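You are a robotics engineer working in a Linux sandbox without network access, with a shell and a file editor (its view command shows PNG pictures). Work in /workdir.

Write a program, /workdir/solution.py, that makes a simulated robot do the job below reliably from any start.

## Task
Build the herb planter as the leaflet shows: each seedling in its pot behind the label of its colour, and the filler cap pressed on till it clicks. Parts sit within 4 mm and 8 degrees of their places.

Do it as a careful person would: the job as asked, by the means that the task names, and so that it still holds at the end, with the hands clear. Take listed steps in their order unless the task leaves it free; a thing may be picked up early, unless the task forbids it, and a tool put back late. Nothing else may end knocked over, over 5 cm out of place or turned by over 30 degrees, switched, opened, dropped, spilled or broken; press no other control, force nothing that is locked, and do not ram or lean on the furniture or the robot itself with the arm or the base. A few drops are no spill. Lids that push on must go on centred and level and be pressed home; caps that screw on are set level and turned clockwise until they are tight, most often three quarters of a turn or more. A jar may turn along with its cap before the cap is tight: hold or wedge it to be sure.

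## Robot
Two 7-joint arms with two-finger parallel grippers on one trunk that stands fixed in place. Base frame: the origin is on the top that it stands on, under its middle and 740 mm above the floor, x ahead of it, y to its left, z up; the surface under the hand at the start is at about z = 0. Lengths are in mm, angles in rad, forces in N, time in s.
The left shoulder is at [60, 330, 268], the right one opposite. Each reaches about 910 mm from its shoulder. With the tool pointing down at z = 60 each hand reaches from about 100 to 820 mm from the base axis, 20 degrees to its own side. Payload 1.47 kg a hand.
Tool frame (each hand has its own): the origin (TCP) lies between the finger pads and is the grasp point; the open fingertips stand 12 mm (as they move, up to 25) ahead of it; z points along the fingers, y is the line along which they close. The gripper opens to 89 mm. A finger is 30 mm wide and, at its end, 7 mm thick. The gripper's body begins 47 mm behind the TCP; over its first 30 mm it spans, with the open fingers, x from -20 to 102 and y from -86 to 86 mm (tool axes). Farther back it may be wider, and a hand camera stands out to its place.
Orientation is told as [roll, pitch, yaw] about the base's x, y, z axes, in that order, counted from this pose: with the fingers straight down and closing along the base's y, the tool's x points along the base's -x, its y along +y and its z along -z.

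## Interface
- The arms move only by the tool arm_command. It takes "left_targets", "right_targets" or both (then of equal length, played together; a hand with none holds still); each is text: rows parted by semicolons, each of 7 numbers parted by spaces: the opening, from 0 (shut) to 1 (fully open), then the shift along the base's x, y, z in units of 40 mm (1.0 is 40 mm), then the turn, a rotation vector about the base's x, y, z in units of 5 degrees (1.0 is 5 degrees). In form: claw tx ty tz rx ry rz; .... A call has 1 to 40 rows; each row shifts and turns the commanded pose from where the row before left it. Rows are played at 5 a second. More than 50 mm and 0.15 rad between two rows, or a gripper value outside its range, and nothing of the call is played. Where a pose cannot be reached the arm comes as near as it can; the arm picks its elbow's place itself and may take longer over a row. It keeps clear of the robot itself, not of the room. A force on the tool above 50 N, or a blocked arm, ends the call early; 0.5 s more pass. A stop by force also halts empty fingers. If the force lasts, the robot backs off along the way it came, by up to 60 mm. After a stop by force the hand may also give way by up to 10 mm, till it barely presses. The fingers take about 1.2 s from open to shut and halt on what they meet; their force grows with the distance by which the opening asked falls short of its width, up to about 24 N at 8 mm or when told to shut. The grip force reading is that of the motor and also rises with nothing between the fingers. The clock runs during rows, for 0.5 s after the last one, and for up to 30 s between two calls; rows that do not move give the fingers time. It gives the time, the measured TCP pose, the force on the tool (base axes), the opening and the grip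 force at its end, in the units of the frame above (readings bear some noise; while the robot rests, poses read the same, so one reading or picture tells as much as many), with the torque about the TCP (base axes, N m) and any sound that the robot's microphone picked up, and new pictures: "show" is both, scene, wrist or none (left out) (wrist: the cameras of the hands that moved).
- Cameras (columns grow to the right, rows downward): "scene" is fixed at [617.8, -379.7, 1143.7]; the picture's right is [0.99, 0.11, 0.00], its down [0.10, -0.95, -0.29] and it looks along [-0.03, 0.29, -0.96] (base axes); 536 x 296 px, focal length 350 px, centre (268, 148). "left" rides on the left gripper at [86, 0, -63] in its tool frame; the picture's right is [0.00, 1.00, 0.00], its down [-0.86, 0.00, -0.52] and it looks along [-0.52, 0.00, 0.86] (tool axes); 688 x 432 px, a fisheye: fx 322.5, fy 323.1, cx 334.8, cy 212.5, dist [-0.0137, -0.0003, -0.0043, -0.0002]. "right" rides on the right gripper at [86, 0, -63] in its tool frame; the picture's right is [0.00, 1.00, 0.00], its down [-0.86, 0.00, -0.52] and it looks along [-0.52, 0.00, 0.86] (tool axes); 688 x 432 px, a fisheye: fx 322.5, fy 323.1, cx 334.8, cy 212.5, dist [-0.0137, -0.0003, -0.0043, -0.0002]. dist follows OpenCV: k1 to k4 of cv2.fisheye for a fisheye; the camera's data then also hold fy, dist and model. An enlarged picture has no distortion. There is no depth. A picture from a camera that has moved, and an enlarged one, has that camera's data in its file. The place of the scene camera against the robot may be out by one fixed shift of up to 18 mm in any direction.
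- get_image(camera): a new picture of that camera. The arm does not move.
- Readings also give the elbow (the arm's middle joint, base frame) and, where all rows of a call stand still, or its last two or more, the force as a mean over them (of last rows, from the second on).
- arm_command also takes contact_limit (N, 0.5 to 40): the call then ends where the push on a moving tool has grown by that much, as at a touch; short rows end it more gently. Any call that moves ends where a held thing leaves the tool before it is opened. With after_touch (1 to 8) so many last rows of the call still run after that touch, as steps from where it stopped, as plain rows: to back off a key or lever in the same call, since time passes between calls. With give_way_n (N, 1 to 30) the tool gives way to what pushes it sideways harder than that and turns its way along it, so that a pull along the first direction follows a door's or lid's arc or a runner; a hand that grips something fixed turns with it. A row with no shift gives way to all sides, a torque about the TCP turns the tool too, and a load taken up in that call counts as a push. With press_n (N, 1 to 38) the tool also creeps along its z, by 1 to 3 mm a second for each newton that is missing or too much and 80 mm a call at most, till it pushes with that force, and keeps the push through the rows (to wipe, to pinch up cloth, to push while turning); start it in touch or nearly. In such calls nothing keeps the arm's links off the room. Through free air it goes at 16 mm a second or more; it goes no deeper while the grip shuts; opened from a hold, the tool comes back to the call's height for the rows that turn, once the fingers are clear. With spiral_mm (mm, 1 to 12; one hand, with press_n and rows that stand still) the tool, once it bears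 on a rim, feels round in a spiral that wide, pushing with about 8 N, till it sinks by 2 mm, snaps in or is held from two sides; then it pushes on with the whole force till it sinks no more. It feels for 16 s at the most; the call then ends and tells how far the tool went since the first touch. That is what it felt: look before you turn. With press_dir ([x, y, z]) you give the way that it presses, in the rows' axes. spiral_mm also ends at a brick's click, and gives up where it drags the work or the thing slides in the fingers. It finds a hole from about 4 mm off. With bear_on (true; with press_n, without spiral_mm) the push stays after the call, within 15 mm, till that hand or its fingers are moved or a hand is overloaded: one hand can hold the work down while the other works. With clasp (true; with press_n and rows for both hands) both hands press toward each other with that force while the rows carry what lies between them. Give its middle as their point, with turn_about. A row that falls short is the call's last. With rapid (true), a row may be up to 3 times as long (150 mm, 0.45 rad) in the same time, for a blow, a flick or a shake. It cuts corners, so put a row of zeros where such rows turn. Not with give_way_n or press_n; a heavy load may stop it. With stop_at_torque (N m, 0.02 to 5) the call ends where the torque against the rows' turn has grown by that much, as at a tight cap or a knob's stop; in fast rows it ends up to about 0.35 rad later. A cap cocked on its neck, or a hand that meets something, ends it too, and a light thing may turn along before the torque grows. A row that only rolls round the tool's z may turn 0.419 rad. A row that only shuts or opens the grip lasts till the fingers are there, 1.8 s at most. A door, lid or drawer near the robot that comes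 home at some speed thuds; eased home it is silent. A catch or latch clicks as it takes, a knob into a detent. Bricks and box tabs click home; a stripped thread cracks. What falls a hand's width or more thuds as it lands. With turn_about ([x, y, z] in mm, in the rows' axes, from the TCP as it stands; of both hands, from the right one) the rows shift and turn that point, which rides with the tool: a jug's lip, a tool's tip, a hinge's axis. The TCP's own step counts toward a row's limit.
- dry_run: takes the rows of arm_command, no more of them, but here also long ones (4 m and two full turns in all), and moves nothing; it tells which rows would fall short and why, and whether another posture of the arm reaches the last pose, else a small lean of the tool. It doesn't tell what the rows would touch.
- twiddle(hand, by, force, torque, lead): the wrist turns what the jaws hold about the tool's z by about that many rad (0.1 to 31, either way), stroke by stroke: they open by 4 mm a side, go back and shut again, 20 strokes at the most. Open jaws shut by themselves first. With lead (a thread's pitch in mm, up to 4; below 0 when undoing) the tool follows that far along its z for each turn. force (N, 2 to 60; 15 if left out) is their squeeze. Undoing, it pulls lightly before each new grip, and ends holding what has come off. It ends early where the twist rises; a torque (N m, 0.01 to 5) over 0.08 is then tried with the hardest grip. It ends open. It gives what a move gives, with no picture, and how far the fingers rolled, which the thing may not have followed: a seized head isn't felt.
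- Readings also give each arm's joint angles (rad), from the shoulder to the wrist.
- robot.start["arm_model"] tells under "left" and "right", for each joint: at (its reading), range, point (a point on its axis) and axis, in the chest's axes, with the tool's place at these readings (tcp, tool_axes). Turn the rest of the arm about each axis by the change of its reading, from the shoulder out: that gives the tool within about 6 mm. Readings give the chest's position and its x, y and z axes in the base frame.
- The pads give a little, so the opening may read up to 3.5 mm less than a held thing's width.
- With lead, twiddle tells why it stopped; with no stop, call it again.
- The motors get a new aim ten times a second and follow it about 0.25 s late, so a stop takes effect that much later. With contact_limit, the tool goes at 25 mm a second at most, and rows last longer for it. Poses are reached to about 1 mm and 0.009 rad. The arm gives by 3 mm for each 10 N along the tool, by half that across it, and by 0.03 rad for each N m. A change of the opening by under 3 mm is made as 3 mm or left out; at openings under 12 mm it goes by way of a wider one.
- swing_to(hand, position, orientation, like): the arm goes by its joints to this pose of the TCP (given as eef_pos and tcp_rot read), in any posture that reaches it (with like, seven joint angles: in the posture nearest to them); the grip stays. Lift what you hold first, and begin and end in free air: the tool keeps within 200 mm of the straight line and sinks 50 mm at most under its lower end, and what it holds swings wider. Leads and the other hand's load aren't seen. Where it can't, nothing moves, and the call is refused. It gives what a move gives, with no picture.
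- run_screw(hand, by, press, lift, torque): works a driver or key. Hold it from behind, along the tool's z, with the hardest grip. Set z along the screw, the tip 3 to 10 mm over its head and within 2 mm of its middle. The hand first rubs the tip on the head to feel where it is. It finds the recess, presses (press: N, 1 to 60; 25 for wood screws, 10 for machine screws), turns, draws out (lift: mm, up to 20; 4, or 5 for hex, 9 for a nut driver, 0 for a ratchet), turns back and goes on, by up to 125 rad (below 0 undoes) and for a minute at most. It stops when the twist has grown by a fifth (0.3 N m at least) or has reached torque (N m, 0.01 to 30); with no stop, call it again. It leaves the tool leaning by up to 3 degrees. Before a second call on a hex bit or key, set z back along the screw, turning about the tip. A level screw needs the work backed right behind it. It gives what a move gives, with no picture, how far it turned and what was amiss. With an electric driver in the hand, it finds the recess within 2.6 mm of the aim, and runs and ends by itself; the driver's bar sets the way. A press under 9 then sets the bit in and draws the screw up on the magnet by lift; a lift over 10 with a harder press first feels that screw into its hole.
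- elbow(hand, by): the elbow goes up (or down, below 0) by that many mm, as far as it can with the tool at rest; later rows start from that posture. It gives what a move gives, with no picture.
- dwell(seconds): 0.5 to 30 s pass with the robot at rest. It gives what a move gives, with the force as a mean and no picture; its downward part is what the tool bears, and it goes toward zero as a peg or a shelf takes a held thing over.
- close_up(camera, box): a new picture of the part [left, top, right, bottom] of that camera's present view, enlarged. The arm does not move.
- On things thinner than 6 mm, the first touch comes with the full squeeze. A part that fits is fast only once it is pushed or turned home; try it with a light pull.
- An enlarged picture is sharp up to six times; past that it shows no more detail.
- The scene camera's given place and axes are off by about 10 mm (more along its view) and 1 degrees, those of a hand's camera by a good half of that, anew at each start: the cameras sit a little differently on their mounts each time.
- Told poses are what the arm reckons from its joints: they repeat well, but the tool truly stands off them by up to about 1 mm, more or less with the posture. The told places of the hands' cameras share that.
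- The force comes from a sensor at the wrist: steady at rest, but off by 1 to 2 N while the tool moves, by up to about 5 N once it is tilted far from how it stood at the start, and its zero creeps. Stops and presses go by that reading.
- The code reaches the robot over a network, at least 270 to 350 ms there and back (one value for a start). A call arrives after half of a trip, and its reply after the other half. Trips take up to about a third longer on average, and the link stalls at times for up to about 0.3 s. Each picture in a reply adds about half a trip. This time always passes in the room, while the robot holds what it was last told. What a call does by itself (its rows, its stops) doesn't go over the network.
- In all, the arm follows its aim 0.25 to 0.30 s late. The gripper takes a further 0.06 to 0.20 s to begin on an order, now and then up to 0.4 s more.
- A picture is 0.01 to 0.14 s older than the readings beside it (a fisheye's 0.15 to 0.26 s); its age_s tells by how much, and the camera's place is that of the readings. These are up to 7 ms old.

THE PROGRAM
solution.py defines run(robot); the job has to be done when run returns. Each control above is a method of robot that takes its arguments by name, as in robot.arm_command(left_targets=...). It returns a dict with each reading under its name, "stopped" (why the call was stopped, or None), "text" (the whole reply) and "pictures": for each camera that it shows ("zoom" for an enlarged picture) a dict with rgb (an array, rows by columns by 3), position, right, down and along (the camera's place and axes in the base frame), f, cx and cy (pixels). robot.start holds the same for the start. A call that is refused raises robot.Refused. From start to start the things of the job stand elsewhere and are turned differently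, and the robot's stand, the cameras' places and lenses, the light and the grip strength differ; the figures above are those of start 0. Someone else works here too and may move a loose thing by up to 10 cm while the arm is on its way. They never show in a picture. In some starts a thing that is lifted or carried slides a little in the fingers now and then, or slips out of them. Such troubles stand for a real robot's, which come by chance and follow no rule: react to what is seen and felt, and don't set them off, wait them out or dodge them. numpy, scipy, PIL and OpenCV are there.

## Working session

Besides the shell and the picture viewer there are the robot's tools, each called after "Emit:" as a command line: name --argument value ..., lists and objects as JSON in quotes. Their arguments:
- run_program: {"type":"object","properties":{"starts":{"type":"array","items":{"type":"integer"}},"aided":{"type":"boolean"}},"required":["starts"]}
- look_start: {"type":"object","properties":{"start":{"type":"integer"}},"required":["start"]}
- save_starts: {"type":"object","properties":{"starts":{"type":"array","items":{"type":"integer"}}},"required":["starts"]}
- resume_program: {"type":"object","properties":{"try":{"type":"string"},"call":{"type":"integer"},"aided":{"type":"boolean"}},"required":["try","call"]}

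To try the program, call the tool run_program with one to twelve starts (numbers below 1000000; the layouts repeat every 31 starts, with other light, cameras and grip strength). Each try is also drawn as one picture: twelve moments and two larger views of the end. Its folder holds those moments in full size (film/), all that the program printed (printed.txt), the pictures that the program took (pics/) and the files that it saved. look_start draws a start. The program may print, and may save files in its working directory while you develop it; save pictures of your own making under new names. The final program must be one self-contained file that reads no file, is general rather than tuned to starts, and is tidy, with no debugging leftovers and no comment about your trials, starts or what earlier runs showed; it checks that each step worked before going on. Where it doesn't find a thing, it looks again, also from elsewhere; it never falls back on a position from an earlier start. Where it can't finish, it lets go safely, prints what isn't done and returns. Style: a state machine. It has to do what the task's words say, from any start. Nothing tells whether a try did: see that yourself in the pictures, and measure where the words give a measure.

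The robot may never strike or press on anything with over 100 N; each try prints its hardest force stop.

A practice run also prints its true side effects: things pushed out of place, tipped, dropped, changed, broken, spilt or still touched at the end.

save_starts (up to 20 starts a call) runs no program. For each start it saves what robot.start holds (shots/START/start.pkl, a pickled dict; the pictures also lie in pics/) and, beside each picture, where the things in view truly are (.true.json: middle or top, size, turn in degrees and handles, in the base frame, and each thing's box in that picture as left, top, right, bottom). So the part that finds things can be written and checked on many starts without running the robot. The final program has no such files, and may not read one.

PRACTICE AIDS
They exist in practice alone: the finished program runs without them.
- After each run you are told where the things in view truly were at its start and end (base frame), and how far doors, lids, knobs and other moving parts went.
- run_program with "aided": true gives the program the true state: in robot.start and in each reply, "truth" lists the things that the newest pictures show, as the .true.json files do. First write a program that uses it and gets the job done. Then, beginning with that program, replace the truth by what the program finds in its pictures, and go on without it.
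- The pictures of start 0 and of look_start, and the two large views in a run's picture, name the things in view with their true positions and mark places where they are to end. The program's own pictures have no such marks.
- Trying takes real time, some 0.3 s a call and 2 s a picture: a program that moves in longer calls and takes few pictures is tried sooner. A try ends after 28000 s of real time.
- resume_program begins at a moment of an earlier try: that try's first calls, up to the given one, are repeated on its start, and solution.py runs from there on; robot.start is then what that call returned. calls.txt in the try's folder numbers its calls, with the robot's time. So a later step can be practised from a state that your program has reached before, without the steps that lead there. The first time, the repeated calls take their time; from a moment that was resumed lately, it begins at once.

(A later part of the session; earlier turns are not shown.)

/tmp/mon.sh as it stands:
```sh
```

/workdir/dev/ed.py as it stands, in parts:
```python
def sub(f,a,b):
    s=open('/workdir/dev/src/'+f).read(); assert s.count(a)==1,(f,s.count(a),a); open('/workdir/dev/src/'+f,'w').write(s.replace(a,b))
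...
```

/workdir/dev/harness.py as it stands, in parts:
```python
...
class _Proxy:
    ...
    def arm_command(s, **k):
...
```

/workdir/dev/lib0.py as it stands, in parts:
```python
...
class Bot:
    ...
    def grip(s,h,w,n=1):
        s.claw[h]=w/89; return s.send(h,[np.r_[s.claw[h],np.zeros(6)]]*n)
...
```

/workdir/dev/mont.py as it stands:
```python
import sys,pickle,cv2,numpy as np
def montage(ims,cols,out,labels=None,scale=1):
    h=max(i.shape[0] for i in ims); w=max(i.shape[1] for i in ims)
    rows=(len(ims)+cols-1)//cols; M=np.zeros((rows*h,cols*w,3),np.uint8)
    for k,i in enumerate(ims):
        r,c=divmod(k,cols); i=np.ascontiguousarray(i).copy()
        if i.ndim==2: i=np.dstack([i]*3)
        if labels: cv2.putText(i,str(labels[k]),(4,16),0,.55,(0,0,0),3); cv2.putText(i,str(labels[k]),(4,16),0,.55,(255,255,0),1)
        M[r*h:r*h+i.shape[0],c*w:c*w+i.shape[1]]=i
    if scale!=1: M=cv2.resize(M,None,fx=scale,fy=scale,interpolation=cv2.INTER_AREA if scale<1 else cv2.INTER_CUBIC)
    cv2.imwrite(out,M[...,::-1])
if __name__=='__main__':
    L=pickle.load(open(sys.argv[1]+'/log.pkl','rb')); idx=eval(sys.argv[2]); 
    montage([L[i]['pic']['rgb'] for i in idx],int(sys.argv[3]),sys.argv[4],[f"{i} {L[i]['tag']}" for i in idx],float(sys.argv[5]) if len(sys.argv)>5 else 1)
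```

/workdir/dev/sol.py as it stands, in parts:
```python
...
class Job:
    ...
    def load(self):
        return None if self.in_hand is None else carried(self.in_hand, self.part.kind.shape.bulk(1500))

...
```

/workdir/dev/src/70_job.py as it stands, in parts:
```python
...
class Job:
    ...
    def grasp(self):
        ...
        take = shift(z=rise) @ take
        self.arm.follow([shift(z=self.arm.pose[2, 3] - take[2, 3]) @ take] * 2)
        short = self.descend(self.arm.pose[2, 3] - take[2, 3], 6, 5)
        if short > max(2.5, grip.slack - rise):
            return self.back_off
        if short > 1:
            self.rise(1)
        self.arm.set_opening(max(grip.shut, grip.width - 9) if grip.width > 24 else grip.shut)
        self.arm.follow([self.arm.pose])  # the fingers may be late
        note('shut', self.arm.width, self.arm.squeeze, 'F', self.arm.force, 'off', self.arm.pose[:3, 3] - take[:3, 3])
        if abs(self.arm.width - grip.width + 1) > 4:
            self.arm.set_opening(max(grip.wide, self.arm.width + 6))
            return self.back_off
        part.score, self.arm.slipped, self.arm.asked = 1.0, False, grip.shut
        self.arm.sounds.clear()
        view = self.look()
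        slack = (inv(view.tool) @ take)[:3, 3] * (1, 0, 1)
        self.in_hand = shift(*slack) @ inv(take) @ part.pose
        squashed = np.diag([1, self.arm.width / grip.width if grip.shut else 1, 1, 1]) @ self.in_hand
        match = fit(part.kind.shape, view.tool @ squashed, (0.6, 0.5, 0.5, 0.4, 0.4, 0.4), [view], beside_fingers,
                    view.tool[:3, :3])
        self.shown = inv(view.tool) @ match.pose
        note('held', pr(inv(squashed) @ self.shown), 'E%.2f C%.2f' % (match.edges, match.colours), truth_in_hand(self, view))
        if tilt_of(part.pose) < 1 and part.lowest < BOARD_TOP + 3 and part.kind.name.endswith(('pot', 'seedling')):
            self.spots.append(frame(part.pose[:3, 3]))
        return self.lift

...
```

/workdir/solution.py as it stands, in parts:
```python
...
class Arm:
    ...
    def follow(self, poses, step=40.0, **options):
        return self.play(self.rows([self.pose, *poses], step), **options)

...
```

```bash
cd /workdir/dev; python3 - <<'E'
import pickle,glob
for f in sorted(glob.glob('/workdir/runs/039*/log.pkl')):
    st,L=pickle.load(open(f,'rb')); out=[]
    for i in range(1,len(L)-1):
        n,k,r=L[i]
        if n=='arm_command' and len(k.get('right_targets','').split('; '))==1 and L[i+1][0]=='get_image' and L[i-1][0]=='arm_command':
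            a=L[i-1][2]
            if abs(a['right_gripper_width']-r['right_gripper_width'])>0.45 or r['stopped']: out.append((i+1,a['right_gripper_width'],a['right_grip_force'],r['right_gripper_width'],r['right_grip_force'],r['stopped']))
    print(f[14:25],out)
E
grep -B3 -A22 "shut 32.9" ../runs/039*/trace.txt | cut -c1-170
```

```text
039_start55 []
039_start56 []
039_start60 []
039_start64 [(188, 30.8, 3.8, 32.9, 1.3, 'stopped in row 1 (right hand): the held thing left the tool; the commanded pose is now the measured one')]
039_start65 [(215, 29.5, 1.3, 30.0, 1.7, None)]
039_start66 [(188, 30.0, 1.7, 29.2, 1.0, None)]
../runs/039_start64/trace.txt-[184  355s p57] both (619.5 -118.1 9.6) r(-0.0 -0.0 -0.0)
../runs/039_start64/trace.txt-[184  355s p57] > grasp
../runs/039_start64/trace.txt-[186  360s p57] descend 45.8 left -0.5 F [ 0.4  0.4 -0.1]  None
../runs/039_start64/trace.txt:[188  364s p57] shut 32.9 1.3 F [ 0.5  0.4 -0.2] off [-0.68 -0.24 -0.22]
../runs/039_start64/trace.txt-[189  364s p58] held (0.2 1.0 0.1) r(0.2 -0.2 0.0) E0.50 C0.29 
../runs/039_start64/trace.txt-[189  364s p58] > lift
../runs/039_start64/trace.txt-[191  366s p59] feel 29.0 0.9 
../runs/039_start64/trace.txt-[191  366s p59] still E0.47 C0.27
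../runs/039_start64/trace.txt-[191  366s p59] in hand best E0.47 C0.27 (-0.0 -0.0 -0.0) r(-0.0 0.0 -0.0)  
../runs/039_start64/trace.txt-[191  366s p59] > carry
../runs/039_start64/trace.txt-[192  370s p59] > align
../runs/039_start64/trace.txt-[193  370s p60] feel 29.0 1.2 
../runs/039_start64/trace.txt-[193  370s p60] still E0.33 C0.40
../runs/039_start64/trace.txt-[193  370s p60] in hand best E0.33 C0.40 (0.0 -0.0 0.0) r(-0.0 0.0 0.0)  
../runs/039_start64/trace.txt-[193  370s p60] planter (426.3 -288.7 41.5) r(0.2 0.3 1.5) E0.82 C0.95
../runs/039_start64/trace.txt-[193  370s p60] miss [ 0.59 -0.42 -9.22] askew 0.3
../runs/039_start64/trace.txt-[195  373s p61] feel 29.0 1.3 
../runs/039_start64/trace.txt-[195  373s p61] still E0.34 C0.39
../runs/039_start64/trace.txt-[195  373s p61] in hand best E0.34 C0.39 (-0.0 -0.0 -0.0) r(0.0 0.0 0.0)  
../runs/039_start64/trace.txt-[195  373s p61] planter (426.0 -289.0 41.6) r(0.3 0.3 1.5) E0.81 C0.97
../runs/039_start64/trace.txt-[195  373s p61] miss [-0.12 -0.52 -0.69] askew 0.2
../runs/039_start64/trace.txt-[196  376s p61] > insert
../runs/039_start64/trace.txt-[197  380s p61] descend 37.9 left -0.1 F [-0.1  0.2 -0.3]  None
../runs/039_start64/trace.txt-[197  380s p61] insert (0, 0) early 2.2 short 2.1
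../runs/039_start64/trace.txt-[197  380s p61] > release
../runs/039_start64/trace.txt-[199  384s p61] > check
```

```bash
cd /workdir/dev; cat > /tmp/e.py <<'E'
from ed import *
sub('70_job.py',"""        self.arm.follow([self.arm.pose])  # the fingers may be late
""","")
sub('70_job.py',"np.diag([1, self.arm.width / grip.width if grip.shut else 1, 1, 1])","np.diag([1, grip.shut / grip.width or 1, 1, 1])")
E
PYTHONPATH=. python3 /tmp/e.py; ./mk.sh final; python3 lint.py ../solution.py; awk 'length>120' ../solution.py; wc -l ../solution.py; cp -r src src_v8; head -75 ../solution.py; pkill -f mon.sh
```

```text
unused global run
undefined set()
2024 ../solution.py
"""Builds the herb planter of the leaflet.

The wrist camera finds every part by its colour and measures it by fitting a model of its edges. The trough goes
on to the work mat; the other parts follow in the leaflet's order, each measured again in the fingers just above
its seat and checked by a picture once it is let go. Lengths are in mm and angles in degrees; poses are 4 x 4 frames.
"""
from dataclasses import dataclass, replace
from functools import cached_property
from itertools import chain, islice, product

import cv2
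import numpy as np
from numpy.linalg import inv, norm
from scipy.ndimage import affine_transform, binary_erosion, distance_transform_edt, gaussian_filter, gaussian_filter1d
from scipy.spatial.transform import Rotation


# ---------------------------------------------------------------------------------------------------- frames

def frame(position=(0, 0, 0), axes=np.eye(3)):
    pose = np.eye(4)
    pose[:3, :3], pose[:3, 3] = axes, position
    return pose


def shift(x=0.0, y=0.0, z=0.0):
    return frame((x, y, z))


def spin(x=0.0, y=0.0, z=0.0):
    """The frame turned by this rotation vector."""
    return frame(axes=Rotation.from_rotvec((x, y, z), degrees=True).as_matrix())


def carried(pose, points):
    """Points of a frame (or of a stack of frames), in the frame's parent."""
    return np.asarray(points) @ np.swapaxes(pose[..., :3, :3], -1, -2) + pose[..., None, :3, 3]


def turn_between(start, goal):
    return Rotation.from_matrix(goal[:3, :3] @ start[:3, :3].T).as_rotvec(degrees=True)


def angle_between(a, b):
    return np.degrees(np.arctan2(norm(np.cross(a, b)), np.dot(a, b)))


def tilt_of(pose):
    return angle_between(pose[:3, 2], (0, 0, 1))


def yaw_of(pose):
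    return np.degrees(np.arctan2(pose[1, 0] - pose[0, 1], pose[0, 0] + pose[1, 1]))


def levelled(pose, height):
    """The pose stood upright at this height."""
    return shift(*pose[:2, 3], height) @ spin(z=yaw_of(pose))


def distance(a, b):
    return norm(a[:3, 3] - b[:3, 3])


def box_surface(low, high, step):
    """Points on the faces of a box."""
    counts = np.ceil((np.array(high) - low) / step).astype(int) + 1
    index = np.indices(counts).reshape(3, -1).T
    on_face = ((index == 0) | (index == counts - 1)).any(axis=1)
    return low + index[on_face] / (counts - 1) * (np.array(high) - low)


# ---------------------------------------------------------------------------------------------------- the arms

FULL_OPENING = 89.0
```

Emit:
run_program --starts '[67,68,69,70,71,72,73,74,75]'

```text
start 67: the program ran to its end; ended at 1343 s after 683 calls; force stops 0; side effects: none; picture: runs/043_start67/film.png
truly, at the start (base frame, mm): glazed trough middle [378.0, -171.0, 34.0], turned 84.0 degrees; planter deck middle [430.0, 41.0, 32.0], turned 0.0 degrees; clay herb pot middle [225.0, 71.0, 30.0], turned 0.0 degrees; sweet basil seedling middle [620.0, -24.0, 44.0], turned 0.0 degrees; sweet basil label middle [692.0, -119.0, 31.0], turned 0.0 degrees; herb cloche middle [59.0, 154.0, 44.0], turned 46.0 degrees; clay herb pot middle [225.0, -24.0, 30.0], turned 0.0 degrees; red perilla seedling middle [620.0, -119.0, 44.0], turned 0.0 degrees; red perilla label middle [692.0, 71.0, 31.0], turned 0.0 degrees; herb cloche middle [115.0, -24.0, 50.0], turned 0.0 degrees; clay herb pot middle [225.0, -119.0, 30.0], turned 0.0 degrees; golden marjoram seedling middle [607.0, 75.0, 44.0], turned -156.0 degrees; golden marjoram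 label middle [692.0, -24.0, 31.0], turned 0.0 degrees; herb cloche middle [171.0, -216.0, 40.0], turned 0.0 degrees; water gauge middle [765.0, 26.0, 48.0], turned 0.0 degrees; filler cap middle [765.0, -74.0, 20.0], turned 0.0 degrees
truly, at the end (base frame, mm): glazed trough middle [430.0, -276.0, 25.0], turned 1.0 degrees; planter deck middle [431.0, -277.0, 52.0], turned 1.0 degrees; clay herb pot middle [337.0, -263.0, 42.0], turned 1.0 degrees; sweet basil seedling middle [337.0, -264.0, 60.0], turned 1.0 degrees; sweet basil label middle [337.0, -314.0, 69.0], turned 1.0 degrees; herb cloche middle [477.0, -262.0, 88.0], turned 34.0 degrees; clay herb pot middle [406.0, -263.0, 42.0], turned 1.0 degrees; red perilla seedling middle [405.0, -264.0, 60.0], turned 2.0 degrees; red perilla label middle [406.0, -313.0, 69.0], turned 1.0 degrees; herb cloche middle [337.0, -264.0, 88.0], turned 1.0 degrees; clay herb pot middle [477.0, -262.0, 42.0], turned 1.0 degrees; golden marjoram seedling middle [476.0, -263.0, 60.0], turned -157.0 degrees; golden marjoram label middle [476.0, -312.0, 69.0], turned 1.0 degrees; herb cloche middle [406.0, -264.0, 88.0], turned 0.0 degrees; water gauge middle [535.0, -249.0, 58.0], turned 1.0 degrees; filler cap middle [535.0, -297.0, 62.0], turned -29.0 degrees
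The pot has slipped from the fingers.
The cloche has slipped from the fingers.
The herb planter is built.

start 68: the program ran to its end; ended at 759 s after 412 calls; force stops 0; side effects: none; picture: runs/043_start68/film.png
truly, at the start (base frame, mm): glazed trough middle [430.0, -96.0, 35.0], turned 0.0 degrees; planter deck middle [430.0, 41.0, 32.0], turned 0.0 degrees; clay herb pot middle [225.0, 71.0, 30.0], turned 0.0 degrees; sweet basil seedling middle [620.0, -24.0, 44.0], turned 0.0 degrees; sweet basil label middle [692.0, -119.0, 31.0], turned 0.0 degrees; herb cloche middle [140.0, 65.0, 50.0], turned 153.0 degrees; clay herb pot middle [225.0, -24.0, 30.0], turned 0.0 degrees; red perilla seedling middle [620.0, -119.0, 44.0], turned 0.0 degrees; red perilla label middle [692.0, 71.0, 31.0], turned 0.0 degrees; herb cloche middle [155.0, 154.0, 45.0], turned -2.0 degrees; clay herb pot middle [225.0, -119.0, 30.0], turned 0.0 degrees; golden marjoram seedling middle [620.0, 71.0, 44.0], turned 0.0 degrees; golden marjoram label middle [692.0, -24.0, 31.0], turned 0.0 degrees; herb cloche middle [115.0, -119.0, 50.0], turned 0.0 degrees; water gauge middle [765.0, 26.0, 48.0], turned 0.0 degrees; filler cap middle [741.0, -83.0, 20.0], turned 83.0 degrees
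truly, at the end (base frame, mm): glazed trough middle [425.0, -278.0, 25.0], turned 0.0 degrees; planter deck middle [426.0, -277.0, 52.0], turned 0.0 degrees; clay herb pot middle [331.0, -264.0, 42.0], turned 0.0 degrees; sweet basil seedling middle [332.0, -264.0, 60.0], turned 0.0 degrees; sweet basil label middle [331.0, -315.0, 69.0], turned 0.0 degrees; herb cloche middle [331.0, -264.0, 88.0], turned 154.0 degrees; clay herb pot middle [400.0, -263.0, 42.0], turned 1.0 degrees; red perilla seedling middle [400.0, -264.0, 60.0], turned 3.0 degrees; red perilla label middle [401.0, -314.0, 69.0], turned 0.0 degrees; herb cloche middle [400.0, -263.0, 88.0], turned -2.0 degrees; clay herb pot middle [471.0, -263.0, 42.0], turned 2.0 degrees; golden marjoram seedling middle [472.0, -264.0, 60.0], turned 2.0 degrees; golden marjoram label middle [471.0, -313.0, 69.0], turned 0.0 degrees; herb cloche middle [472.0, -263.0, 88.0], turned 0.0 degrees; water gauge middle [529.0, -251.0, 58.0], turned 1.0 degrees; filler cap middle [530.0, -299.0, 62.0], turned 84.0 degrees
The herb planter is built.

start 69: the program ran to its end; ended at 781 s after 423 calls; force stops 0; side effects: none; picture: runs/043_start69/film.png
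truly, at the start (base frame, mm): glazed trough middle [398.0, -188.0, 33.0], turned -74.0 degrees; planter deck middle [430.0, 41.0, 32.0], turned 0.0 degrees; clay herb pot middle [225.0, 71.0, 30.0], turned 0.0 degrees; sweet basil seedling middle [620.0, -24.0, 44.0], turned 0.0 degrees; sweet basil label middle [692.0, -119.0, 31.0], turned 0.0 degrees; herb cloche middle [95.0, 155.0, 44.0], turned -78.0 degrees; clay herb pot middle [225.0, -24.0, 30.0], turned 0.0 degrees; red perilla seedling middle [620.0, -119.0, 44.0], turned 0.0 degrees; red perilla label middle [692.0, 71.0, 31.0], turned 0.0 degrees; herb cloche middle [115.0, -24.0, 50.0], turned 0.0 degrees; clay herb pot middle [225.0, -119.0, 30.0], turned 0.0 degrees; golden marjoram seedling middle [620.0, 71.0, 44.0], turned 0.0 degrees; golden marjoram label middle [692.0, -24.0, 31.0], turned 0.0 degrees; herb cloche middle [115.0, -119.0, 50.0], turned 0.0 degrees; water gauge middle [765.0, 26.0, 48.0], turned 0.0 degrees; filler cap middle [717.0, -71.0, 20.0], turned 7.0 degrees
truly, at the end (base frame, mm): glazed trough middle [432.0, -274.0, 25.0], turned 0.0 degrees; planter deck middle [432.0, -274.0, 52.0], turned 0.0 degrees; clay herb pot middle [407.0, -260.0, 42.0], turned -1.0 degrees; sweet basil seedling middle [338.0, -260.0, 60.0], turned -1.0 degrees; sweet basil label middle [336.0, -312.0, 69.0], turned 0.0 degrees; herb cloche middle [408.0, -259.0, 88.0], turned -79.0 degrees; clay herb pot middle [337.0, -260.0, 42.0], turned 5.0 degrees; red perilla seedling middle [407.0, -261.0, 60.0], turned 0.0 degrees; red perilla label middle [406.0, -312.0, 69.0], turned 0.0 degrees; herb cloche middle [338.0, -260.0, 88.0], turned 0.0 degrees; clay herb pot middle [477.0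, -260.0, 42.0], turned 0.0 degrees; golden marjoram seedling middle [477.0, -261.0, 60.0], turned 0.0 degrees; golden marjoram label middle [477.0, -310.0, 69.0], turned 0.0 degrees; herb cloche middle [478.0, -260.0, 88.0], turned 0.0 degrees; water gauge middle [536.0, -249.0, 58.0], turned 1.0 degrees; filler cap middle [536.0, -296.0, 62.0], turned -57.0 degrees
The herb planter is built.

start 70: the program ran to its end; ended at 775 s after 409 calls; force stops 0; side effects: none; picture: runs/043_start70/film.png
truly, at the start (base frame, mm): glazed trough middle [405.0, -156.0, 35.0], turned 45.0 degrees; planter deck middle [430.0, 41.0, 32.0], turned 0.0 degrees; clay herb pot middle [225.0, 71.0, 30.0], turned 0.0 degrees; sweet basil seedling middle [620.0, -24.0, 44.0], turned 0.0 degrees; sweet basil label middle [692.0, -119.0, 31.0], turned 0.0 degrees; herb cloche middle [103.0, 151.0, 40.0], turned -75.0 degrees; clay herb pot middle [225.0, -24.0, 30.0], turned 0.0 degrees; red perilla seedling middle [620.0, -119.0, 44.0], turned 0.0 degrees; red perilla label middle [692.0, 71.0, 31.0], turned 0.0 degrees; herb cloche middle [130.0, 49.0, 50.0], turned -100.0 degrees; clay herb pot middle [225.0, -119.0, 30.0], turned 0.0 degrees; golden marjoram seedling middle [638.0, 74.0, 44.0], turned 170.0 degrees; golden marjoram label middle [692.0, -24.0, 31.0], turned 0.0 degrees; herb cloche middle [122.0, -202.0, 40.0], turned 122.0 degrees; water gauge middle [765.0, 26.0, 48.0], turned 0.0 degrees; filler cap middle [745.0, -70.0, 20.0], turned -105.0 degrees
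truly, at the end (base frame, mm): glazed trough middle [429.0, -270.0, 25.0], turned -1.0 degrees; planter deck middle [430.0, -271.0, 52.0], turned -1.0 degrees; clay herb pot middle [405.0, -256.0, 42.0], turned -1.0 degrees; sweet basil seedling middle [336.0, -255.0, 60.0], turned 0.0 degrees; sweet basil label middle [334.0, -308.0, 69.0], turned -1.0 degrees; herb cloche middle [335.0, -255.0, 88.0], turned -75.0 degrees; clay herb pot middle [335.0, -255.0, 42.0], turned -1.0 degrees; red perilla seedling middle [405.0, -257.0, 60.0], turned 0.0 degrees; red perilla label middle [405.0, -307.0, 69.0], turned 0.0 degrees; herb cloche middle [406.0, -257.0, 88.0], turned -101.0 degrees; clay herb pot middle [475.0, -257.0, 42.0], turned -1.0 degrees; golden marjoram seedling middle [474.0, -256.0, 60.0], turned 169.0 degrees; golden marjoram label middle [475.0, -307.0, 69.0], turned -1.0 degrees; herb cloche middle [475.0, -257.0, 88.0], turned 121.0 degrees; water gauge middle [534.0, -246.0, 58.0], turned 0.0 degrees; filler cap middle [534.0, -294.0, 62.0], turned -76.0 degrees
The herb planter is built.

start 71: the program ran to its end; ended at 794 s after 423 calls; force stops 1, the hardest at 50 N; side effects: none; picture: runs/043_start71/film.png
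truly, at the start (base frame, mm): glazed trough middle [392.0, -203.0, 33.0], turned -113.0 degrees; planter deck middle [430.0, 41.0, 32.0], turned 0.0 degrees; clay herb pot middle [225.0, 71.0, 30.0], turned 0.0 degrees; sweet basil seedling middle [620.0, -24.0, 44.0], turned 0.0 degrees; sweet basil label middle [692.0, -119.0, 31.0], turned 0.0 degrees; herb cloche middle [140.0, 74.0, 50.0], turned -75.0 degrees; clay herb pot middle [225.0, -24.0, 30.0], turned 0.0 degrees; red perilla seedling middle [620.0, -119.0, 44.0], turned 0.0 degrees; red perilla label middle [692.0, 71.0, 31.0], turned 0.0 degrees; herb cloche middle [115.0, -24.0, 50.0], turned 0.0 degrees; clay herb pot middle [225.0, -119.0, 30.0], turned 0.0 degrees; golden marjoram seedling middle [623.0, 90.0, 44.0], turned -171.0 degrees; golden marjoram label middle [692.0, -24.0, 31.0], turned 0.0 degrees; herb cloche middle [99.0, -207.0, 40.0], turned 154.0 degrees; water gauge middle [765.0, 26.0, 48.0], turned 0.0 degrees; filler cap middle [765.0, -74.0, 20.0], turned 0.0 degrees
truly, at the end (base frame, mm): glazed trough middle [430.0, -280.0, 25.0], turned 180.0 degrees; planter deck middle [430.0, -280.0, 52.0], turned 0.0 degrees; clay herb pot middle [336.0, -266.0, 42.0], turned 0.0 degrees; sweet basil seedling middle [336.0, -267.0, 60.0], turned -1.0 degrees; sweet basil label middle [335.0, -318.0, 69.0], turned 0.0 degrees; herb cloche middle [336.0, -267.0, 88.0], turned -75.0 degrees; clay herb pot middle [406.0, -266.0, 42.0], turned -1.0 degrees; red perilla seedling middle [406.0, -267.0, 60.0], turned -2.0 degrees; red perilla label middle [405.0, -318.0, 69.0], turned 0.0 degrees; herb cloche middle [406.0, -267.0, 88.0], turned 0.0 degrees; clay herb pot middle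 [476.0, -267.0, 42.0], turned 0.0 degrees; golden marjoram seedling middle [475.0, -267.0, 60.0], turned -172.0 degrees; golden marjoram label middle [476.0, -318.0, 69.0], turned -1.0 degrees; herb cloche middle [477.0, -267.0, 88.0], turned 153.0 degrees; water gauge middle [535.0, -255.0, 58.0], turned 0.0 degrees; filler cap middle [534.0, -303.0, 62.0], turned -45.0 degrees
The herb planter is built.

start 72: the program ran to its end; ended at 833 s after 442 calls; force stops 0; side effects: none; picture: runs/043_start72/film.png
truly, at the start (base frame, mm): glazed trough middle [417.0, -199.0, 33.0], turned 97.0 degrees; planter deck middle [430.0, 41.0, 32.0], turned 0.0 degrees; clay herb pot middle [225.0, 71.0, 30.0], turned 0.0 degrees; sweet basil seedling middle [638.0, -18.0, 44.0], turned 0.0 degrees; sweet basil label middle [692.0, -119.0, 31.0], turned 0.0 degrees; herb cloche middle [133.0, 116.0, 50.0], turned -94.0 degrees; clay herb pot middle [225.0, -24.0, 30.0], turned 0.0 degrees; red perilla seedling middle [620.0, -119.0, 44.0], turned 0.0 degrees; red perilla label middle [692.0, 71.0, 31.0], turned 0.0 degrees; herb cloche middle [115.0, -24.0, 50.0], turned 0.0 degrees; clay herb pot middle [225.0, -119.0, 30.0], turned 0.0 degrees; golden marjoram seedling middle [638.0, 89.0, 44.0], turned 106.0 degrees; golden marjoram label middle [692.0, -24.0, 31.0], turned 0.0 degrees; herb cloche middle [115.0, -119.0, 50.0], turned 0.0 degrees; water gauge middle [765.0, 26.0, 48.0], turned 0.0 degrees; filler cap middle [765.0, -74.0, 20.0], turned 0.0 degrees
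truly, at the end (base frame, mm): glazed trough middle [430.0, -278.0, 25.0], turned 0.0 degrees; planter deck middle [431.0, -278.0, 52.0], turned 0.0 degrees; clay herb pot middle [406.0, -265.0, 42.0], turned 0.0 degrees; sweet basil seedling middle [337.0, -265.0, 60.0], turned -1.0 degrees; sweet basil label middle [336.0, -315.0, 69.0], turned 0.0 degrees; herb cloche middle [336.0, -263.0, 88.0], turned -92.0 degrees; clay herb pot middle [336.0, -264.0, 42.0], turned 0.0 degrees; red perilla seedling middle [408.0, -265.0, 60.0], turned 1.0 degrees; red perilla label middle [406.0, -314.0, 69.0], turned -1.0 degrees; herb cloche middle [406.0, -265.0, 88.0], turned 1.0 degrees; clay herb pot middle [476.0, -265.0, 42.0], turned 0.0 degrees; golden marjoram seedling middle [475.0, -265.0, 60.0], turned 103.0 degrees; golden marjoram label middle [476.0, -316.0, 69.0], turned 0.0 degrees; herb cloche middle [477.0, -265.0, 88.0], turned 0.0 degrees; water gauge middle [535.0, -252.0, 58.0], turned 0.0 degrees; filler cap middle [535.0, -300.0, 62.0], turned -30.0 degrees
The pot has slipped from the fingers.
The herb planter is built.

start 73: the program ran to its end; ended at 801 s after 439 calls; force stops 1, the hardest at 50 N; side effects: none; picture: runs/043_start73/film.png
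truly, at the start (base frame, mm): glazed trough middle [430.0, -96.0, 35.0], turned 0.0 degrees; planter deck middle [430.0, 41.0, 32.0], turned 0.0 degrees; clay herb pot middle [225.0, 71.0, 30.0], turned 0.0 degrees; sweet basil seedling middle [620.0, -24.0, 44.0], turned 0.0 degrees; sweet basil label middle [692.0, -119.0, 31.0], turned 0.0 degrees; herb cloche middle [147.0, 118.0, 50.0], turned -30.0 degrees; clay herb pot middle [225.0, -24.0, 30.0], turned 0.0 degrees; red perilla seedling middle [620.0, -119.0, 44.0], turned 0.0 degrees; red perilla label middle [692.0, 71.0, 31.0], turned 0.0 degrees; herb cloche middle [115.0, -24.0, 50.0], turned 0.0 degrees; clay herb pot middle [225.0, -119.0, 30.0], turned 0.0 degrees; golden marjoram seedling middle [620.0, 71.0, 44.0], turned 0.0 degrees; golden marjoram label middle [692.0, -24.0, 31.0], turned 0.0 degrees; herb cloche middle [118.0, -216.0, 40.0], turned -52.0 degrees; water gauge middle [765.0, 26.0, 48.0], turned 0.0 degrees; filler cap middle [765.0, -74.0, 20.0], turned 0.0 degrees
truly, at the end (base frame, mm): glazed trough middle [430.0, -277.0, 25.0], turned 0.0 degrees; planter deck middle [431.0, -278.0, 52.0], turned 0.0 degrees; clay herb pot middle [337.0, -263.0, 42.0], turned 0.0 degrees; sweet basil seedling middle [336.0, -263.0, 60.0], turned 1.0 degrees; sweet basil label middle [337.0, -316.0, 69.0], turned 0.0 degrees; herb cloche middle [407.0, -264.0, 88.0], turned -29.0 degrees; clay herb pot middle [476.0, -263.0, 42.0], turned 0.0 degrees; red perilla seedling middle [406.0, -264.0, 60.0], turned -2.0 degrees; red perilla label middle [407.0, -316.0, 69.0], turned 0.0 degrees; herb cloche middle [337.0, -263.0, 88.0], turned 0.0 degrees; clay herb pot middle [406.0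, -264.0, 42.0], turned 0.0 degrees; golden marjoram seedling middle [476.0, -263.0, 60.0], turned 0.0 degrees; golden marjoram label middle [476.0, -316.0, 69.0], turned 0.0 degrees; herb cloche middle [476.0, -264.0, 88.0], turned -52.0 degrees; water gauge middle [536.0, -252.0, 58.0], turned 0.0 degrees; filler cap middle [535.0, -300.0, 62.0], turned 45.0 degrees
The herb planter is built.

start 74: the program ran to its end; ended at 800 s after 420 calls; force stops 0; side effects: none; picture: runs/043_start74/film.png
truly, at the start (base frame, mm): glazed trough middle [430.0, -96.0, 35.0], turned 0.0 degrees; planter deck middle [430.0, 41.0, 32.0], turned 0.0 degrees; clay herb pot middle [225.0, 71.0, 30.0], turned 0.0 degrees; sweet basil seedling middle [620.0, -24.0, 44.0], turned 0.0 degrees; sweet basil label middle [692.0, -119.0, 31.0], turned 0.0 degrees; herb cloche middle [59.0, 148.0, 45.0], turned 173.0 degrees; clay herb pot middle [225.0, -24.0, 30.0], turned 0.0 degrees; red perilla seedling middle [620.0, -119.0, 44.0], turned 0.0 degrees; red perilla label middle [692.0, 71.0, 31.0], turned 0.0 degrees; herb cloche middle [115.0, -24.0, 50.0], turned 0.0 degrees; clay herb pot middle [225.0, -119.0, 30.0], turned 0.0 degrees; golden marjoram seedling middle [628.0, 85.0, 44.0], turned -97.0 degrees; golden marjoram label middle [692.0, -24.0, 31.0], turned 0.0 degrees; herb cloche middle [115.0, -119.0, 50.0], turned 0.0 degrees; water gauge middle [765.0, 26.0, 48.0], turned 0.0 degrees; filler cap middle [753.0, -76.0, 20.0], turned 99.0 degrees
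truly, at the end (base frame, mm): glazed trough middle [431.0, -274.0, 25.0], turned 0.0 degrees; planter deck middle [432.0, -275.0, 52.0], turned 0.0 degrees; clay herb pot middle [337.0, -261.0, 42.0], turned 5.0 degrees; sweet basil seedling middle [339.0, -260.0, 60.0], turned 0.0 degrees; sweet basil label middle [337.0, -312.0, 69.0], turned 0.0 degrees; herb cloche middle [477.0, -261.0, 88.0], turned 171.0 degrees; clay herb pot middle [407.0, -260.0, 42.0], turned -1.0 degrees; red perilla seedling middle [407.0, -260.0, 60.0], turned 1.0 degrees; red perilla label middle [407.0, -312.0, 69.0], turned 0.0 degrees; herb cloche middle [338.0, -261.0, 88.0], turned -3.0 degrees; clay herb pot middle [477.0, -260.0, 42.0], turned -1.0 degrees; golden marjoram seedling middle [477.0, -261.0, 60.0], turned -99.0 degrees; golden marjoram label middle [477.0, -311.0, 69.0], turned 0.0 degrees; herb cloche middle [407.0, -260.0, 88.0], turned 0.0 degrees; water gauge middle [536.0, -249.0, 58.0], turned 0.0 degrees; filler cap middle [536.0, -297.0, 62.0], turned 54.0 degrees
The herb planter is built.

start 75: the program ran to its end; ended at 956 s after 513 calls; force stops 0; side effects: none; picture: runs/043_start75/film.png
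truly, at the start (base frame, mm): glazed trough middle [434.0, -173.0, 34.0], turned 73.0 degrees; planter deck middle [430.0, 41.0, 32.0], turned 0.0 degrees; clay herb pot middle [225.0, 71.0, 30.0], turned 0.0 degrees; sweet basil seedling middle [620.0, -24.0, 44.0], turned 0.0 degrees; sweet basil label middle [692.0, -119.0, 31.0], turned 0.0 degrees; herb cloche middle [126.0, 105.0, 50.0], turned 98.0 degrees; clay herb pot middle [225.0, -24.0, 30.0], turned 0.0 degrees; red perilla seedling middle [620.0, -119.0, 44.0], turned 0.0 degrees; red perilla label middle [692.0, 71.0, 31.0], turned 0.0 degrees; herb cloche middle [115.0, -24.0, 50.0], turned 0.0 degrees; clay herb pot middle [225.0, -119.0, 30.0], turned 0.0 degrees; golden marjoram seedling middle [620.0, 71.0, 44.0], turned 0.0 degrees; golden marjoram label middle [692.0, -24.0, 31.0], turned 0.0 degrees; herb cloche middle [165.0, -210.0, 40.0], turned 165.0 degrees; water gauge middle [765.0, 26.0, 48.0], turned 0.0 degrees; filler cap middle [765.0, -74.0, 20.0], turned 0.0 degrees
truly, at the end (base frame, mm): glazed trough middle [429.0, -281.0, 25.0], turned 0.0 degrees; planter deck middle [430.0, -281.0, 52.0], turned 0.0 degrees; clay herb pot middle [405.0, -268.0, 42.0], turned 9.0 degrees; sweet basil seedling middle [336.0, -267.0, 60.0], turned 16.0 degrees; sweet basil label middle [335.0, -319.0, 69.0], turned 0.0 degrees; herb cloche middle [337.0, -266.0, 88.0], turned 105.0 degrees; clay herb pot middle [336.0, -266.0, 42.0], turned 20.0 degrees; red perilla seedling middle [404.0, -268.0, 60.0], turned 9.0 degrees; red perilla label middle [406.0, -317.0, 69.0], turned 0.0 degrees; herb cloche middle [406.0, -267.0, 88.0], turned 0.0 degrees; clay herb pot middle [475.0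, -267.0, 42.0], turned -3.0 degrees; golden marjoram seedling middle [474.0, -266.0, 60.0], turned -2.0 degrees; golden marjoram label middle [475.0, -318.0, 69.0], turned 0.0 degrees; herb cloche middle [476.0, -266.0, 88.0], turned 164.0 degrees; water gauge middle [534.0, -255.0, 58.0], turned 0.0 degrees; filler cap middle [534.0, -303.0, 62.0], turned -16.0 degrees
The green seedling does not sit as it should.
The pot does not sit as it should.
The herb planter is built.
```

```bash
cd /workdir/runs; for s in 71 73; do echo == $s; grep -v -E "arm_command$|get_image$|dry_run$" 043_start$s/calls.txt | head; tail -22 043_start$s/calls.txt | tr '\n' ';'; echo; ls 043_start$s/film; done; grep -h " press " 039*/trace.txt | cut -c1-120
```

```text
== 71
1 4.5 s swing_to
3 9.6 s swing_to
402 749.5 s get_image;403 751.3 s arm_command;404 754.3 s arm_command;405 756.0 s arm_command;406 758.1 s arm_command;407 758.5 s get_image;408 760.8 s arm_command;409 764.6 s arm_command;410 767.0 s arm_command;411 769.1 s arm_command;412 771.1 s arm_command;413 773.0 s arm_command;414 774.4 s arm_command;415 776.7 s arm_command;416 779.2 s arm_command;417 779.6 s dry_run;418 784.0 s arm_command;419 784.4 s get_image;420 785.0 s dry_run;421 791.3 s arm_command;422 791.7 s get_image;423 794.3 s arm_command;
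00_0s.png
01_21s.png
02_58s.png
03_105s.png
04_136s.png
05_197s.png
06_247s.png
07_347s.png
08_436s.png
09_539s.png
10_745s.png
11_794s.png
== 73
1 4.2 s swing_to
3 9.6 s swing_to
137 263.1 s swing_to
418 756.4 s arm_command;419 758.0 s arm_command;420 761.0 s arm_command;421 762.6 s arm_command;422 764.6 s arm_command;423 764.9 s get_image;424 767.4 s arm_command;425 771.9 s arm_command;426 774.1 s arm_command;427 776.0 s arm_command;428 777.9 s arm_command;429 779.7 s arm_command;430 781.6 s arm_command;431 783.8 s arm_command;432 786.2 s arm_command;433 786.6 s dry_run;434 790.9 s arm_command;435 791.2 s get_image;436 791.7 s dry_run;437 798.0 s arm_command;438 798.2 s get_image;439 800.8 s arm_command;
00_0s.png
01_22s.png
02_56s.png
03_100s.png
04_150s.png
05_190s.png
06_270s.png
07_334s.png
08_462s.png
09_572s.png
10_748s.png
11_801s.png
[426  806s p130] press 10 [ 0.46 -0.44 -2.84] [-1.2 -1.2  9.7] []
[427  808s p130] press 18 [ 0.66 -0.44 -2.94] [-4.7 -2.2 16.9] []
[428  810s p130] press 26 [ 1.16  0.16 -3.84] [-9.4 -3.7 26.1] ['snap']
[456  887s p138] press 10 [-0.14  1.16  0.31] [-3.5  0.  10.4] []
[457  889s p138] press 18 [0.06 1.16 0.11] [-4.4 -0.7 16.4] []
[458  891s p138] press 26 [ 0.36  1.46 -0.89] [-9.2 -2.  26.1] ['snap']
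[437  802s p130] press 10 [ 1.14  0.35 -3.45] [-3.1 -0.3  7.8] ['snap']
[413  774s p127] press 10 [ 0.13 -0.55  0.18] [-1.7 -1.2  9.1] []
[414  776s p127] press 18 [ 0.23 -0.45 -0.02] [-6.  -2.4 18.6] []
[415  778s p127] press 26 [ 0.13 -0.35 -1.02] [-10.4  -3.1  26. ] ['snap']
[472  864s p143] press 10 [ 1.53 -0.66 -0.8 ] [-2.7 -0.9  9.1] []
[473  866s p143] press 18 [ 1.63 -0.86 -1.  ] [-7.  -0.9 18.3] []
[474  868s p143] press 26 [ 2.03 -1.06 -2.  ] [-9.8 -0.8 25.6] ['snap']
[413  760s p127] press 10 [ 0.78  0.68 -1.35] [-2.4 -0.2  9.7] ['snap']
```

View /workdir/runs/043_start71/film.png

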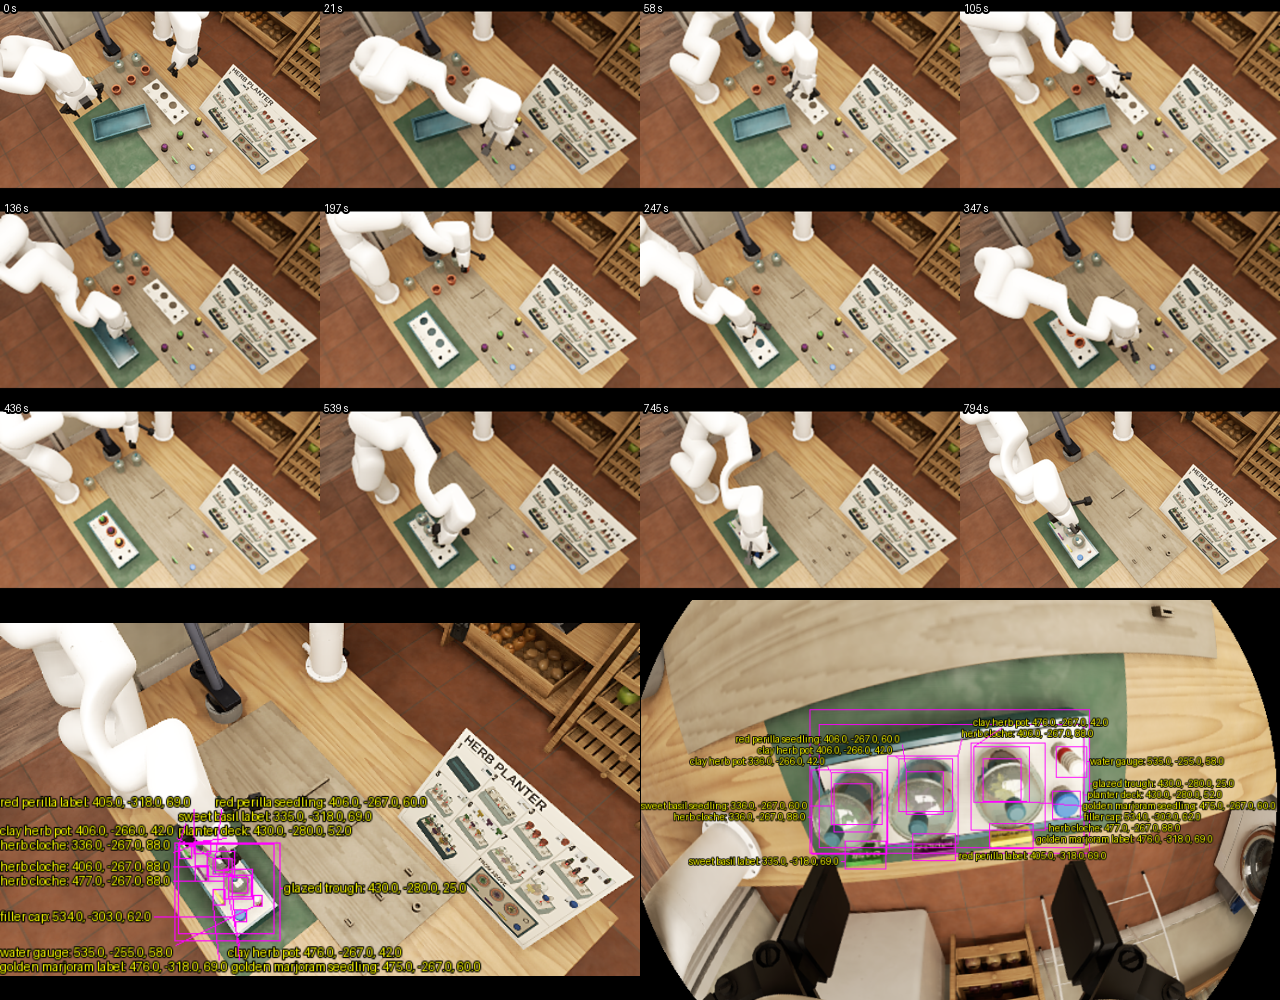

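```bash
cd /workdir; cp solution.py dev/final_v8.py; cat > solution.py <<'E'
def run(robot):
    def show(r): print(r.get('clock'), r.get('right_eef_pos'), r.get('right_contact_force'), r.get('stopped'), r.get('heard'))
    show(robot.start)
    for f in (10, 18, 26, 33, 38):
        r = robot.arm_command(right_targets='; '.join(['0 0 0 0 0 0 0'] * 5), press_n=f, press_dir=[0, 0, -1])
        print(f); show(r)
        if r.get('heard'): break
E
```

```text
(no output)
```

Emit:
resume_program --try "043_start71" --call 410

```text
start 71: the program ran to its end; ended at 773 s after 3 calls; force stops 0; side effects: hp cap is still touched; picture: runs/044_start71/film.png
truly, at the start (base frame, mm): glazed trough middle [392.0, -203.0, 33.0], turned -113.0 degrees; planter deck middle [430.0, 41.0, 32.0], turned 0.0 degrees; clay herb pot middle [225.0, 71.0, 30.0], turned 0.0 degrees; sweet basil seedling middle [620.0, -24.0, 44.0], turned 0.0 degrees; sweet basil label middle [692.0, -119.0, 31.0], turned 0.0 degrees; herb cloche middle [140.0, 74.0, 50.0], turned -75.0 degrees; clay herb pot middle [225.0, -24.0, 30.0], turned 0.0 degrees; red perilla seedling middle [620.0, -119.0, 44.0], turned 0.0 degrees; red perilla label middle [692.0, 71.0, 31.0], turned 0.0 degrees; herb cloche middle [115.0, -24.0, 50.0], turned 0.0 degrees; clay herb pot middle [225.0, -119.0, 30.0], turned 0.0 degrees; golden marjoram seedling middle [623.0, 90.0, 44.0], turned -171.0 degrees; golden marjoram label middle [692.0, -24.0, 31.0], turned 0.0 degrees; herb cloche middle [99.0, -207.0, 40.0], turned 154.0 degrees; water gauge middle [765.0, 26.0, 48.0], turned 0.0 degrees; filler cap middle [765.0, -74.0, 20.0], turned 0.0 degrees
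truly, at the end (base frame, mm): glazed trough middle [430.0, -280.0, 25.0], turned 180.0 degrees; planter deck middle [430.0, -280.0, 52.0], turned -1.0 degrees; clay herb pot middle [335.0, -266.0, 42.0], turned -1.0 degrees; sweet basil seedling middle [335.0, -267.0, 60.0], turned -2.0 degrees; sweet basil label middle [334.0, -317.0, 69.0], turned -1.0 degrees; herb cloche middle [336.0, -266.0, 88.0], turned -76.0 degrees; clay herb pot middle [405.0, -266.0, 42.0], turned -1.0 degrees; red perilla seedling middle [405.0, -267.0, 60.0], turned -1.0 degrees; red perilla label middle [404.0, -316.0, 69.0], turned -1.0 degrees; herb cloche middle [405.0, -267.0, 88.0], turned 0.0 degrees; clay herb pot middle [475.0, -267.0, 42.0], turned 0.0 degrees; golden marjoram seedling middle [474.0, -267.0, 60.0], turned -172.0 degrees; golden marjoram label middle [475.0, -318.0, 69.0], turned -1.0 degrees; herb cloche middle [476.0, -267.0, 88.0], turned 153.0 degrees; water gauge middle [534.0, -255.0, 58.0], turned 0.0 degrees; filler cap middle [534.0, -303.0, 62.0], turned -45.0 degrees
767.0 [532.6, -301.7, 104.7] [0.2, 0.7, 0.5] None None
10
768.9 [533.4, -301.8, 96.6] [-1.0, 1.4, 9.3] None None
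18
770.8 [533.5, -301.8, 96.4] [-4.5, 1.7, 17.0] None None
26
772.8 [533.7, -302.0, 95.1] [-9.4, 2.4, 26.6] None snap
```

Emit:
resume_program --try "043_start73" --call 426

```text
start 73: the program ran to its end; ended at 780 s after 3 calls; force stops 1, the hardest at 50 N; side effects: hp cap is still touched; picture: runs/045_start73/film.png
truly, at the start (base frame, mm): glazed trough middle [430.0, -96.0, 35.0], turned 0.0 degrees; planter deck middle [430.0, 41.0, 32.0], turned 0.0 degrees; clay herb pot middle [225.0, 71.0, 30.0], turned 0.0 degrees; sweet basil seedling middle [620.0, -24.0, 44.0], turned 0.0 degrees; sweet basil label middle [692.0, -119.0, 31.0], turned 0.0 degrees; herb cloche middle [147.0, 118.0, 50.0], turned -30.0 degrees; clay herb pot middle [225.0, -24.0, 30.0], turned 0.0 degrees; red perilla seedling middle [620.0, -119.0, 44.0], turned 0.0 degrees; red perilla label middle [692.0, 71.0, 31.0], turned 0.0 degrees; herb cloche middle [115.0, -24.0, 50.0], turned 0.0 degrees; clay herb pot middle [225.0, -119.0, 30.0], turned 0.0 degrees; golden marjoram seedling middle [620.0, 71.0, 44.0], turned 0.0 degrees; golden marjoram label middle [692.0, -24.0, 31.0], turned 0.0 degrees; herb cloche middle [118.0, -216.0, 40.0], turned -52.0 degrees; water gauge middle [765.0, 26.0, 48.0], turned 0.0 degrees; filler cap middle [765.0, -74.0, 20.0], turned 0.0 degrees
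truly, at the end (base frame, mm): glazed trough middle [430.0, -277.0, 25.0], turned 0.0 degrees; planter deck middle [431.0, -278.0, 52.0], turned 0.0 degrees; clay herb pot middle [336.0, -263.0, 42.0], turned 0.0 degrees; sweet basil seedling middle [336.0, -263.0, 60.0], turned 1.0 degrees; sweet basil label middle [337.0, -316.0, 69.0], turned 0.0 degrees; herb cloche middle [407.0, -264.0, 88.0], turned -29.0 degrees; clay herb pot middle [476.0, -263.0, 42.0], turned -1.0 degrees; red perilla seedling middle [406.0, -265.0, 60.0], turned -2.0 degrees; red perilla label middle [407.0, -316.0, 69.0], turned 0.0 degrees; herb cloche middle [337.0, -263.0, 88.0], turned 0.0 degrees; clay herb pot middle [406.0, -264.0, 42.0], turned 0.0 degrees; golden marjoram seedling middle [476.0, -263.0, 60.0], turned 0.0 degrees; golden marjoram label middle [476.0, -316.0, 69.0], turned 0.0 degrees; herb cloche middle [476.0, -264.0, 88.0], turned -53.0 degrees; water gauge middle [536.0, -252.0, 58.0], turned 0.0 degrees; filler cap middle [535.0, -300.0, 62.0], turned 45.0 degrees
774.1 [533.1, -299.6, 102.5] [-0.5, 0.0, 0.2] None None
10
776.0 [534.7, -299.0, 96.1] [-3.5, -1.3, 9.7] None None
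18
777.8 [534.8, -299.1, 95.9] [-7.0, -0.9, 18.5] None None
26
779.7 [534.6, -299.0, 94.9] [-11.5, -1.5, 25.9] None snap
```

```bash
cd /workdir; cp dev/final_v8.py solution.py; wc -l solution.py; ls runs | tail -4; sed -n 105,160p runs/043_start73/calls.txt | awk '{printf "%s %s %s; ", $1,$2,substr($4,1,5)}'; echo; ls runs/043_start73/pics | grep png | tr '\n' ' ' | cut -c1-900; cat dev/pm.py
```

```text
2024 solution.py
043_start74
043_start75
044_start71
045_start73
105 204.0 dry_r; 106 207.5 arm_c; 107 207.8 get_i; 108 209.2 dry_r; 109 211.7 arm_c; 110 212.0 get_i; 111 214.5 arm_c; 112 214.8 get_i; 113 216.8 arm_c; 114 218.7 arm_c; 115 220.5 arm_c; 116 220.8 get_i; 117 222.6 arm_c; 118 222.8 get_i; 119 226.5 arm_c; 120 228.1 arm_c; 121 228.4 get_i; 122 230.2 arm_c; 123 230.4 get_i; 124 232.2 arm_c; 125 236.3 arm_c; 126 237.9 arm_c; 127 240.0 arm_c; 128 240.3 get_i; 129 245.2 dry_r; 130 249.3 arm_c; 131 250.6 arm_c; 132 250.9 get_i; 133 251.3 dry_r; 134 255.7 arm_c; 135 255.9 get_i; 136 258.8 arm_c; 137 263.1 swing; 138 264.3 arm_c; 139 264.6 dry_r; 140 268.1 arm_c; 141 269.8 arm_c; 142 270.1 get_i; 143 270.6 dry_r; 144 274.9 arm_c; 145 275.2 get_i; 146 275.7 dry_r; 147 282.0 arm_c; 148 282.3 get_i; 149 284.5 dry_r; 150 287.8 arm_c; 151 289.2 arm_c; 152 289.5 get_i; 153 291.9 arm_c; 154 292.2 get_i; 155 294.3 arm_c; 156 296.1 arm_c; 157 297.9 arm_c; 158 298.2 get_i; 159 300.0 arm_c; 160 300.3 get_i; 
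000_left.png 000_right.png 000_scene.png 010_right.png 016_right.png 020_right.png 023_right.png 029_right.png 032_right.png 038_right.png 042_right.png 046_right.png 050_right.png 053_right.png 060_right.png 062_right.png 067_right.png 069_right.png 073_right.png 075_right.png 081_right.png 085_right.png 087_right.png 092_right.png 094_right.png 098_right.png 100_right.png 106_right.png 109_right.png 112_right.png 116_right.png 118_right.png 121_right.png 123_right.png 129_right.png 132_right.png 135_right.png 138_right.png 142_right.png 144_right.png 148_right.png 150_right.png 156_right.png 160_right.png 164_right.png 172_right.png 175_right.png 178_right.png 183_right.png 185_right.png 189_right.png 192_right.png 195_right.png 197_right.png 203_right.png 207_right.png 211_right.png 215_right.png 217_right.png 221_right.png 224_right.png 226_right.png 228_right.png 233_right.png 237_r
import sys,numpy as np
from PIL import Image
from mont import montage
d=f'/workdir/runs/{sys.argv[1]}/pics/'; idx=eval(sys.argv[2])
montage([np.array(Image.open(d+'%03d_right.png'%i).convert('RGB')) for i in idx],int(sys.argv[3]),'/tmp/m1.png',list(idx),float(sys.argv[4]) if len(sys.argv)>4 else 1)
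```

```bash
cd /workdir/dev; python3 - <<'E'
import json,glob,os
import numpy as np
for f in sorted(glob.glob('/workdir/runs/043_start73/pics/*_right.json'))[28:50]:
    p=json.load(open(f)); print(os.path.basename(f)[:3], np.round(p['position']), np.round(p['along'],2), p.get('clock'))
E
python3 pm.py 043_start73 "[129,132,135,138,142,144,148,150,156,160,164,172]" 3 0.62
```

```text
116 [285. 132. 124.] [-0.37 -0.36 -0.86] None
118 [285. 132. 151.] [-0.37 -0.36 -0.86] None
121 [ 395. -202.  176.] [-0.37 -0.37 -0.86] None
123 [ 396. -202.  168.] [-0.37 -0.37 -0.86] None
129 [ 396. -201.  206.] [-0.37 -0.37 -0.86] None
132 [278.  38. 200.] [-0.38 -0.35 -0.86] None
135 [294. -49. 198.] [-0.46 -0.46 -0.76] None
138 [294. -49. 133.] [-0.46 -0.46 -0.76] None
142 [294. -50. 110.] [-0.47 -0.46 -0.75] None
144 [294. -50. 136.] [-0.47 -0.46 -0.75] None
148 [ 476. -193.  162.] [-0.47 -0.47 -0.75] None
150 [ 476. -194.  153.] [-0.47 -0.47 -0.75] None
156 [ 476. -193.  192.] [-0.47 -0.47 -0.75] None
160 [330. -33. 192.] [-0.52 -0.   -0.85] None
164 [ 234. -128.  201.] [-0.08  0.43 -0.9 ] None
172 [372. -33. 257.] [-0.52  0.   -0.86] None
175 [ 239. -163.  269.] [-0.07  0.43 -0.9 ] None
178 [240.  96. 270.] [-0.08 -0.44 -0.9 ] None
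183 [286.  38. 208.] [-0.37 -0.37 -0.85] None
185 [286.  38. 146.] [-0.37 -0.36 -0.86] None
189 [286.  37. 124.] [-0.36 -0.37 -0.86] None
192 [285.  38. 151.] [-0.36 -0.37 -0.86] None
```

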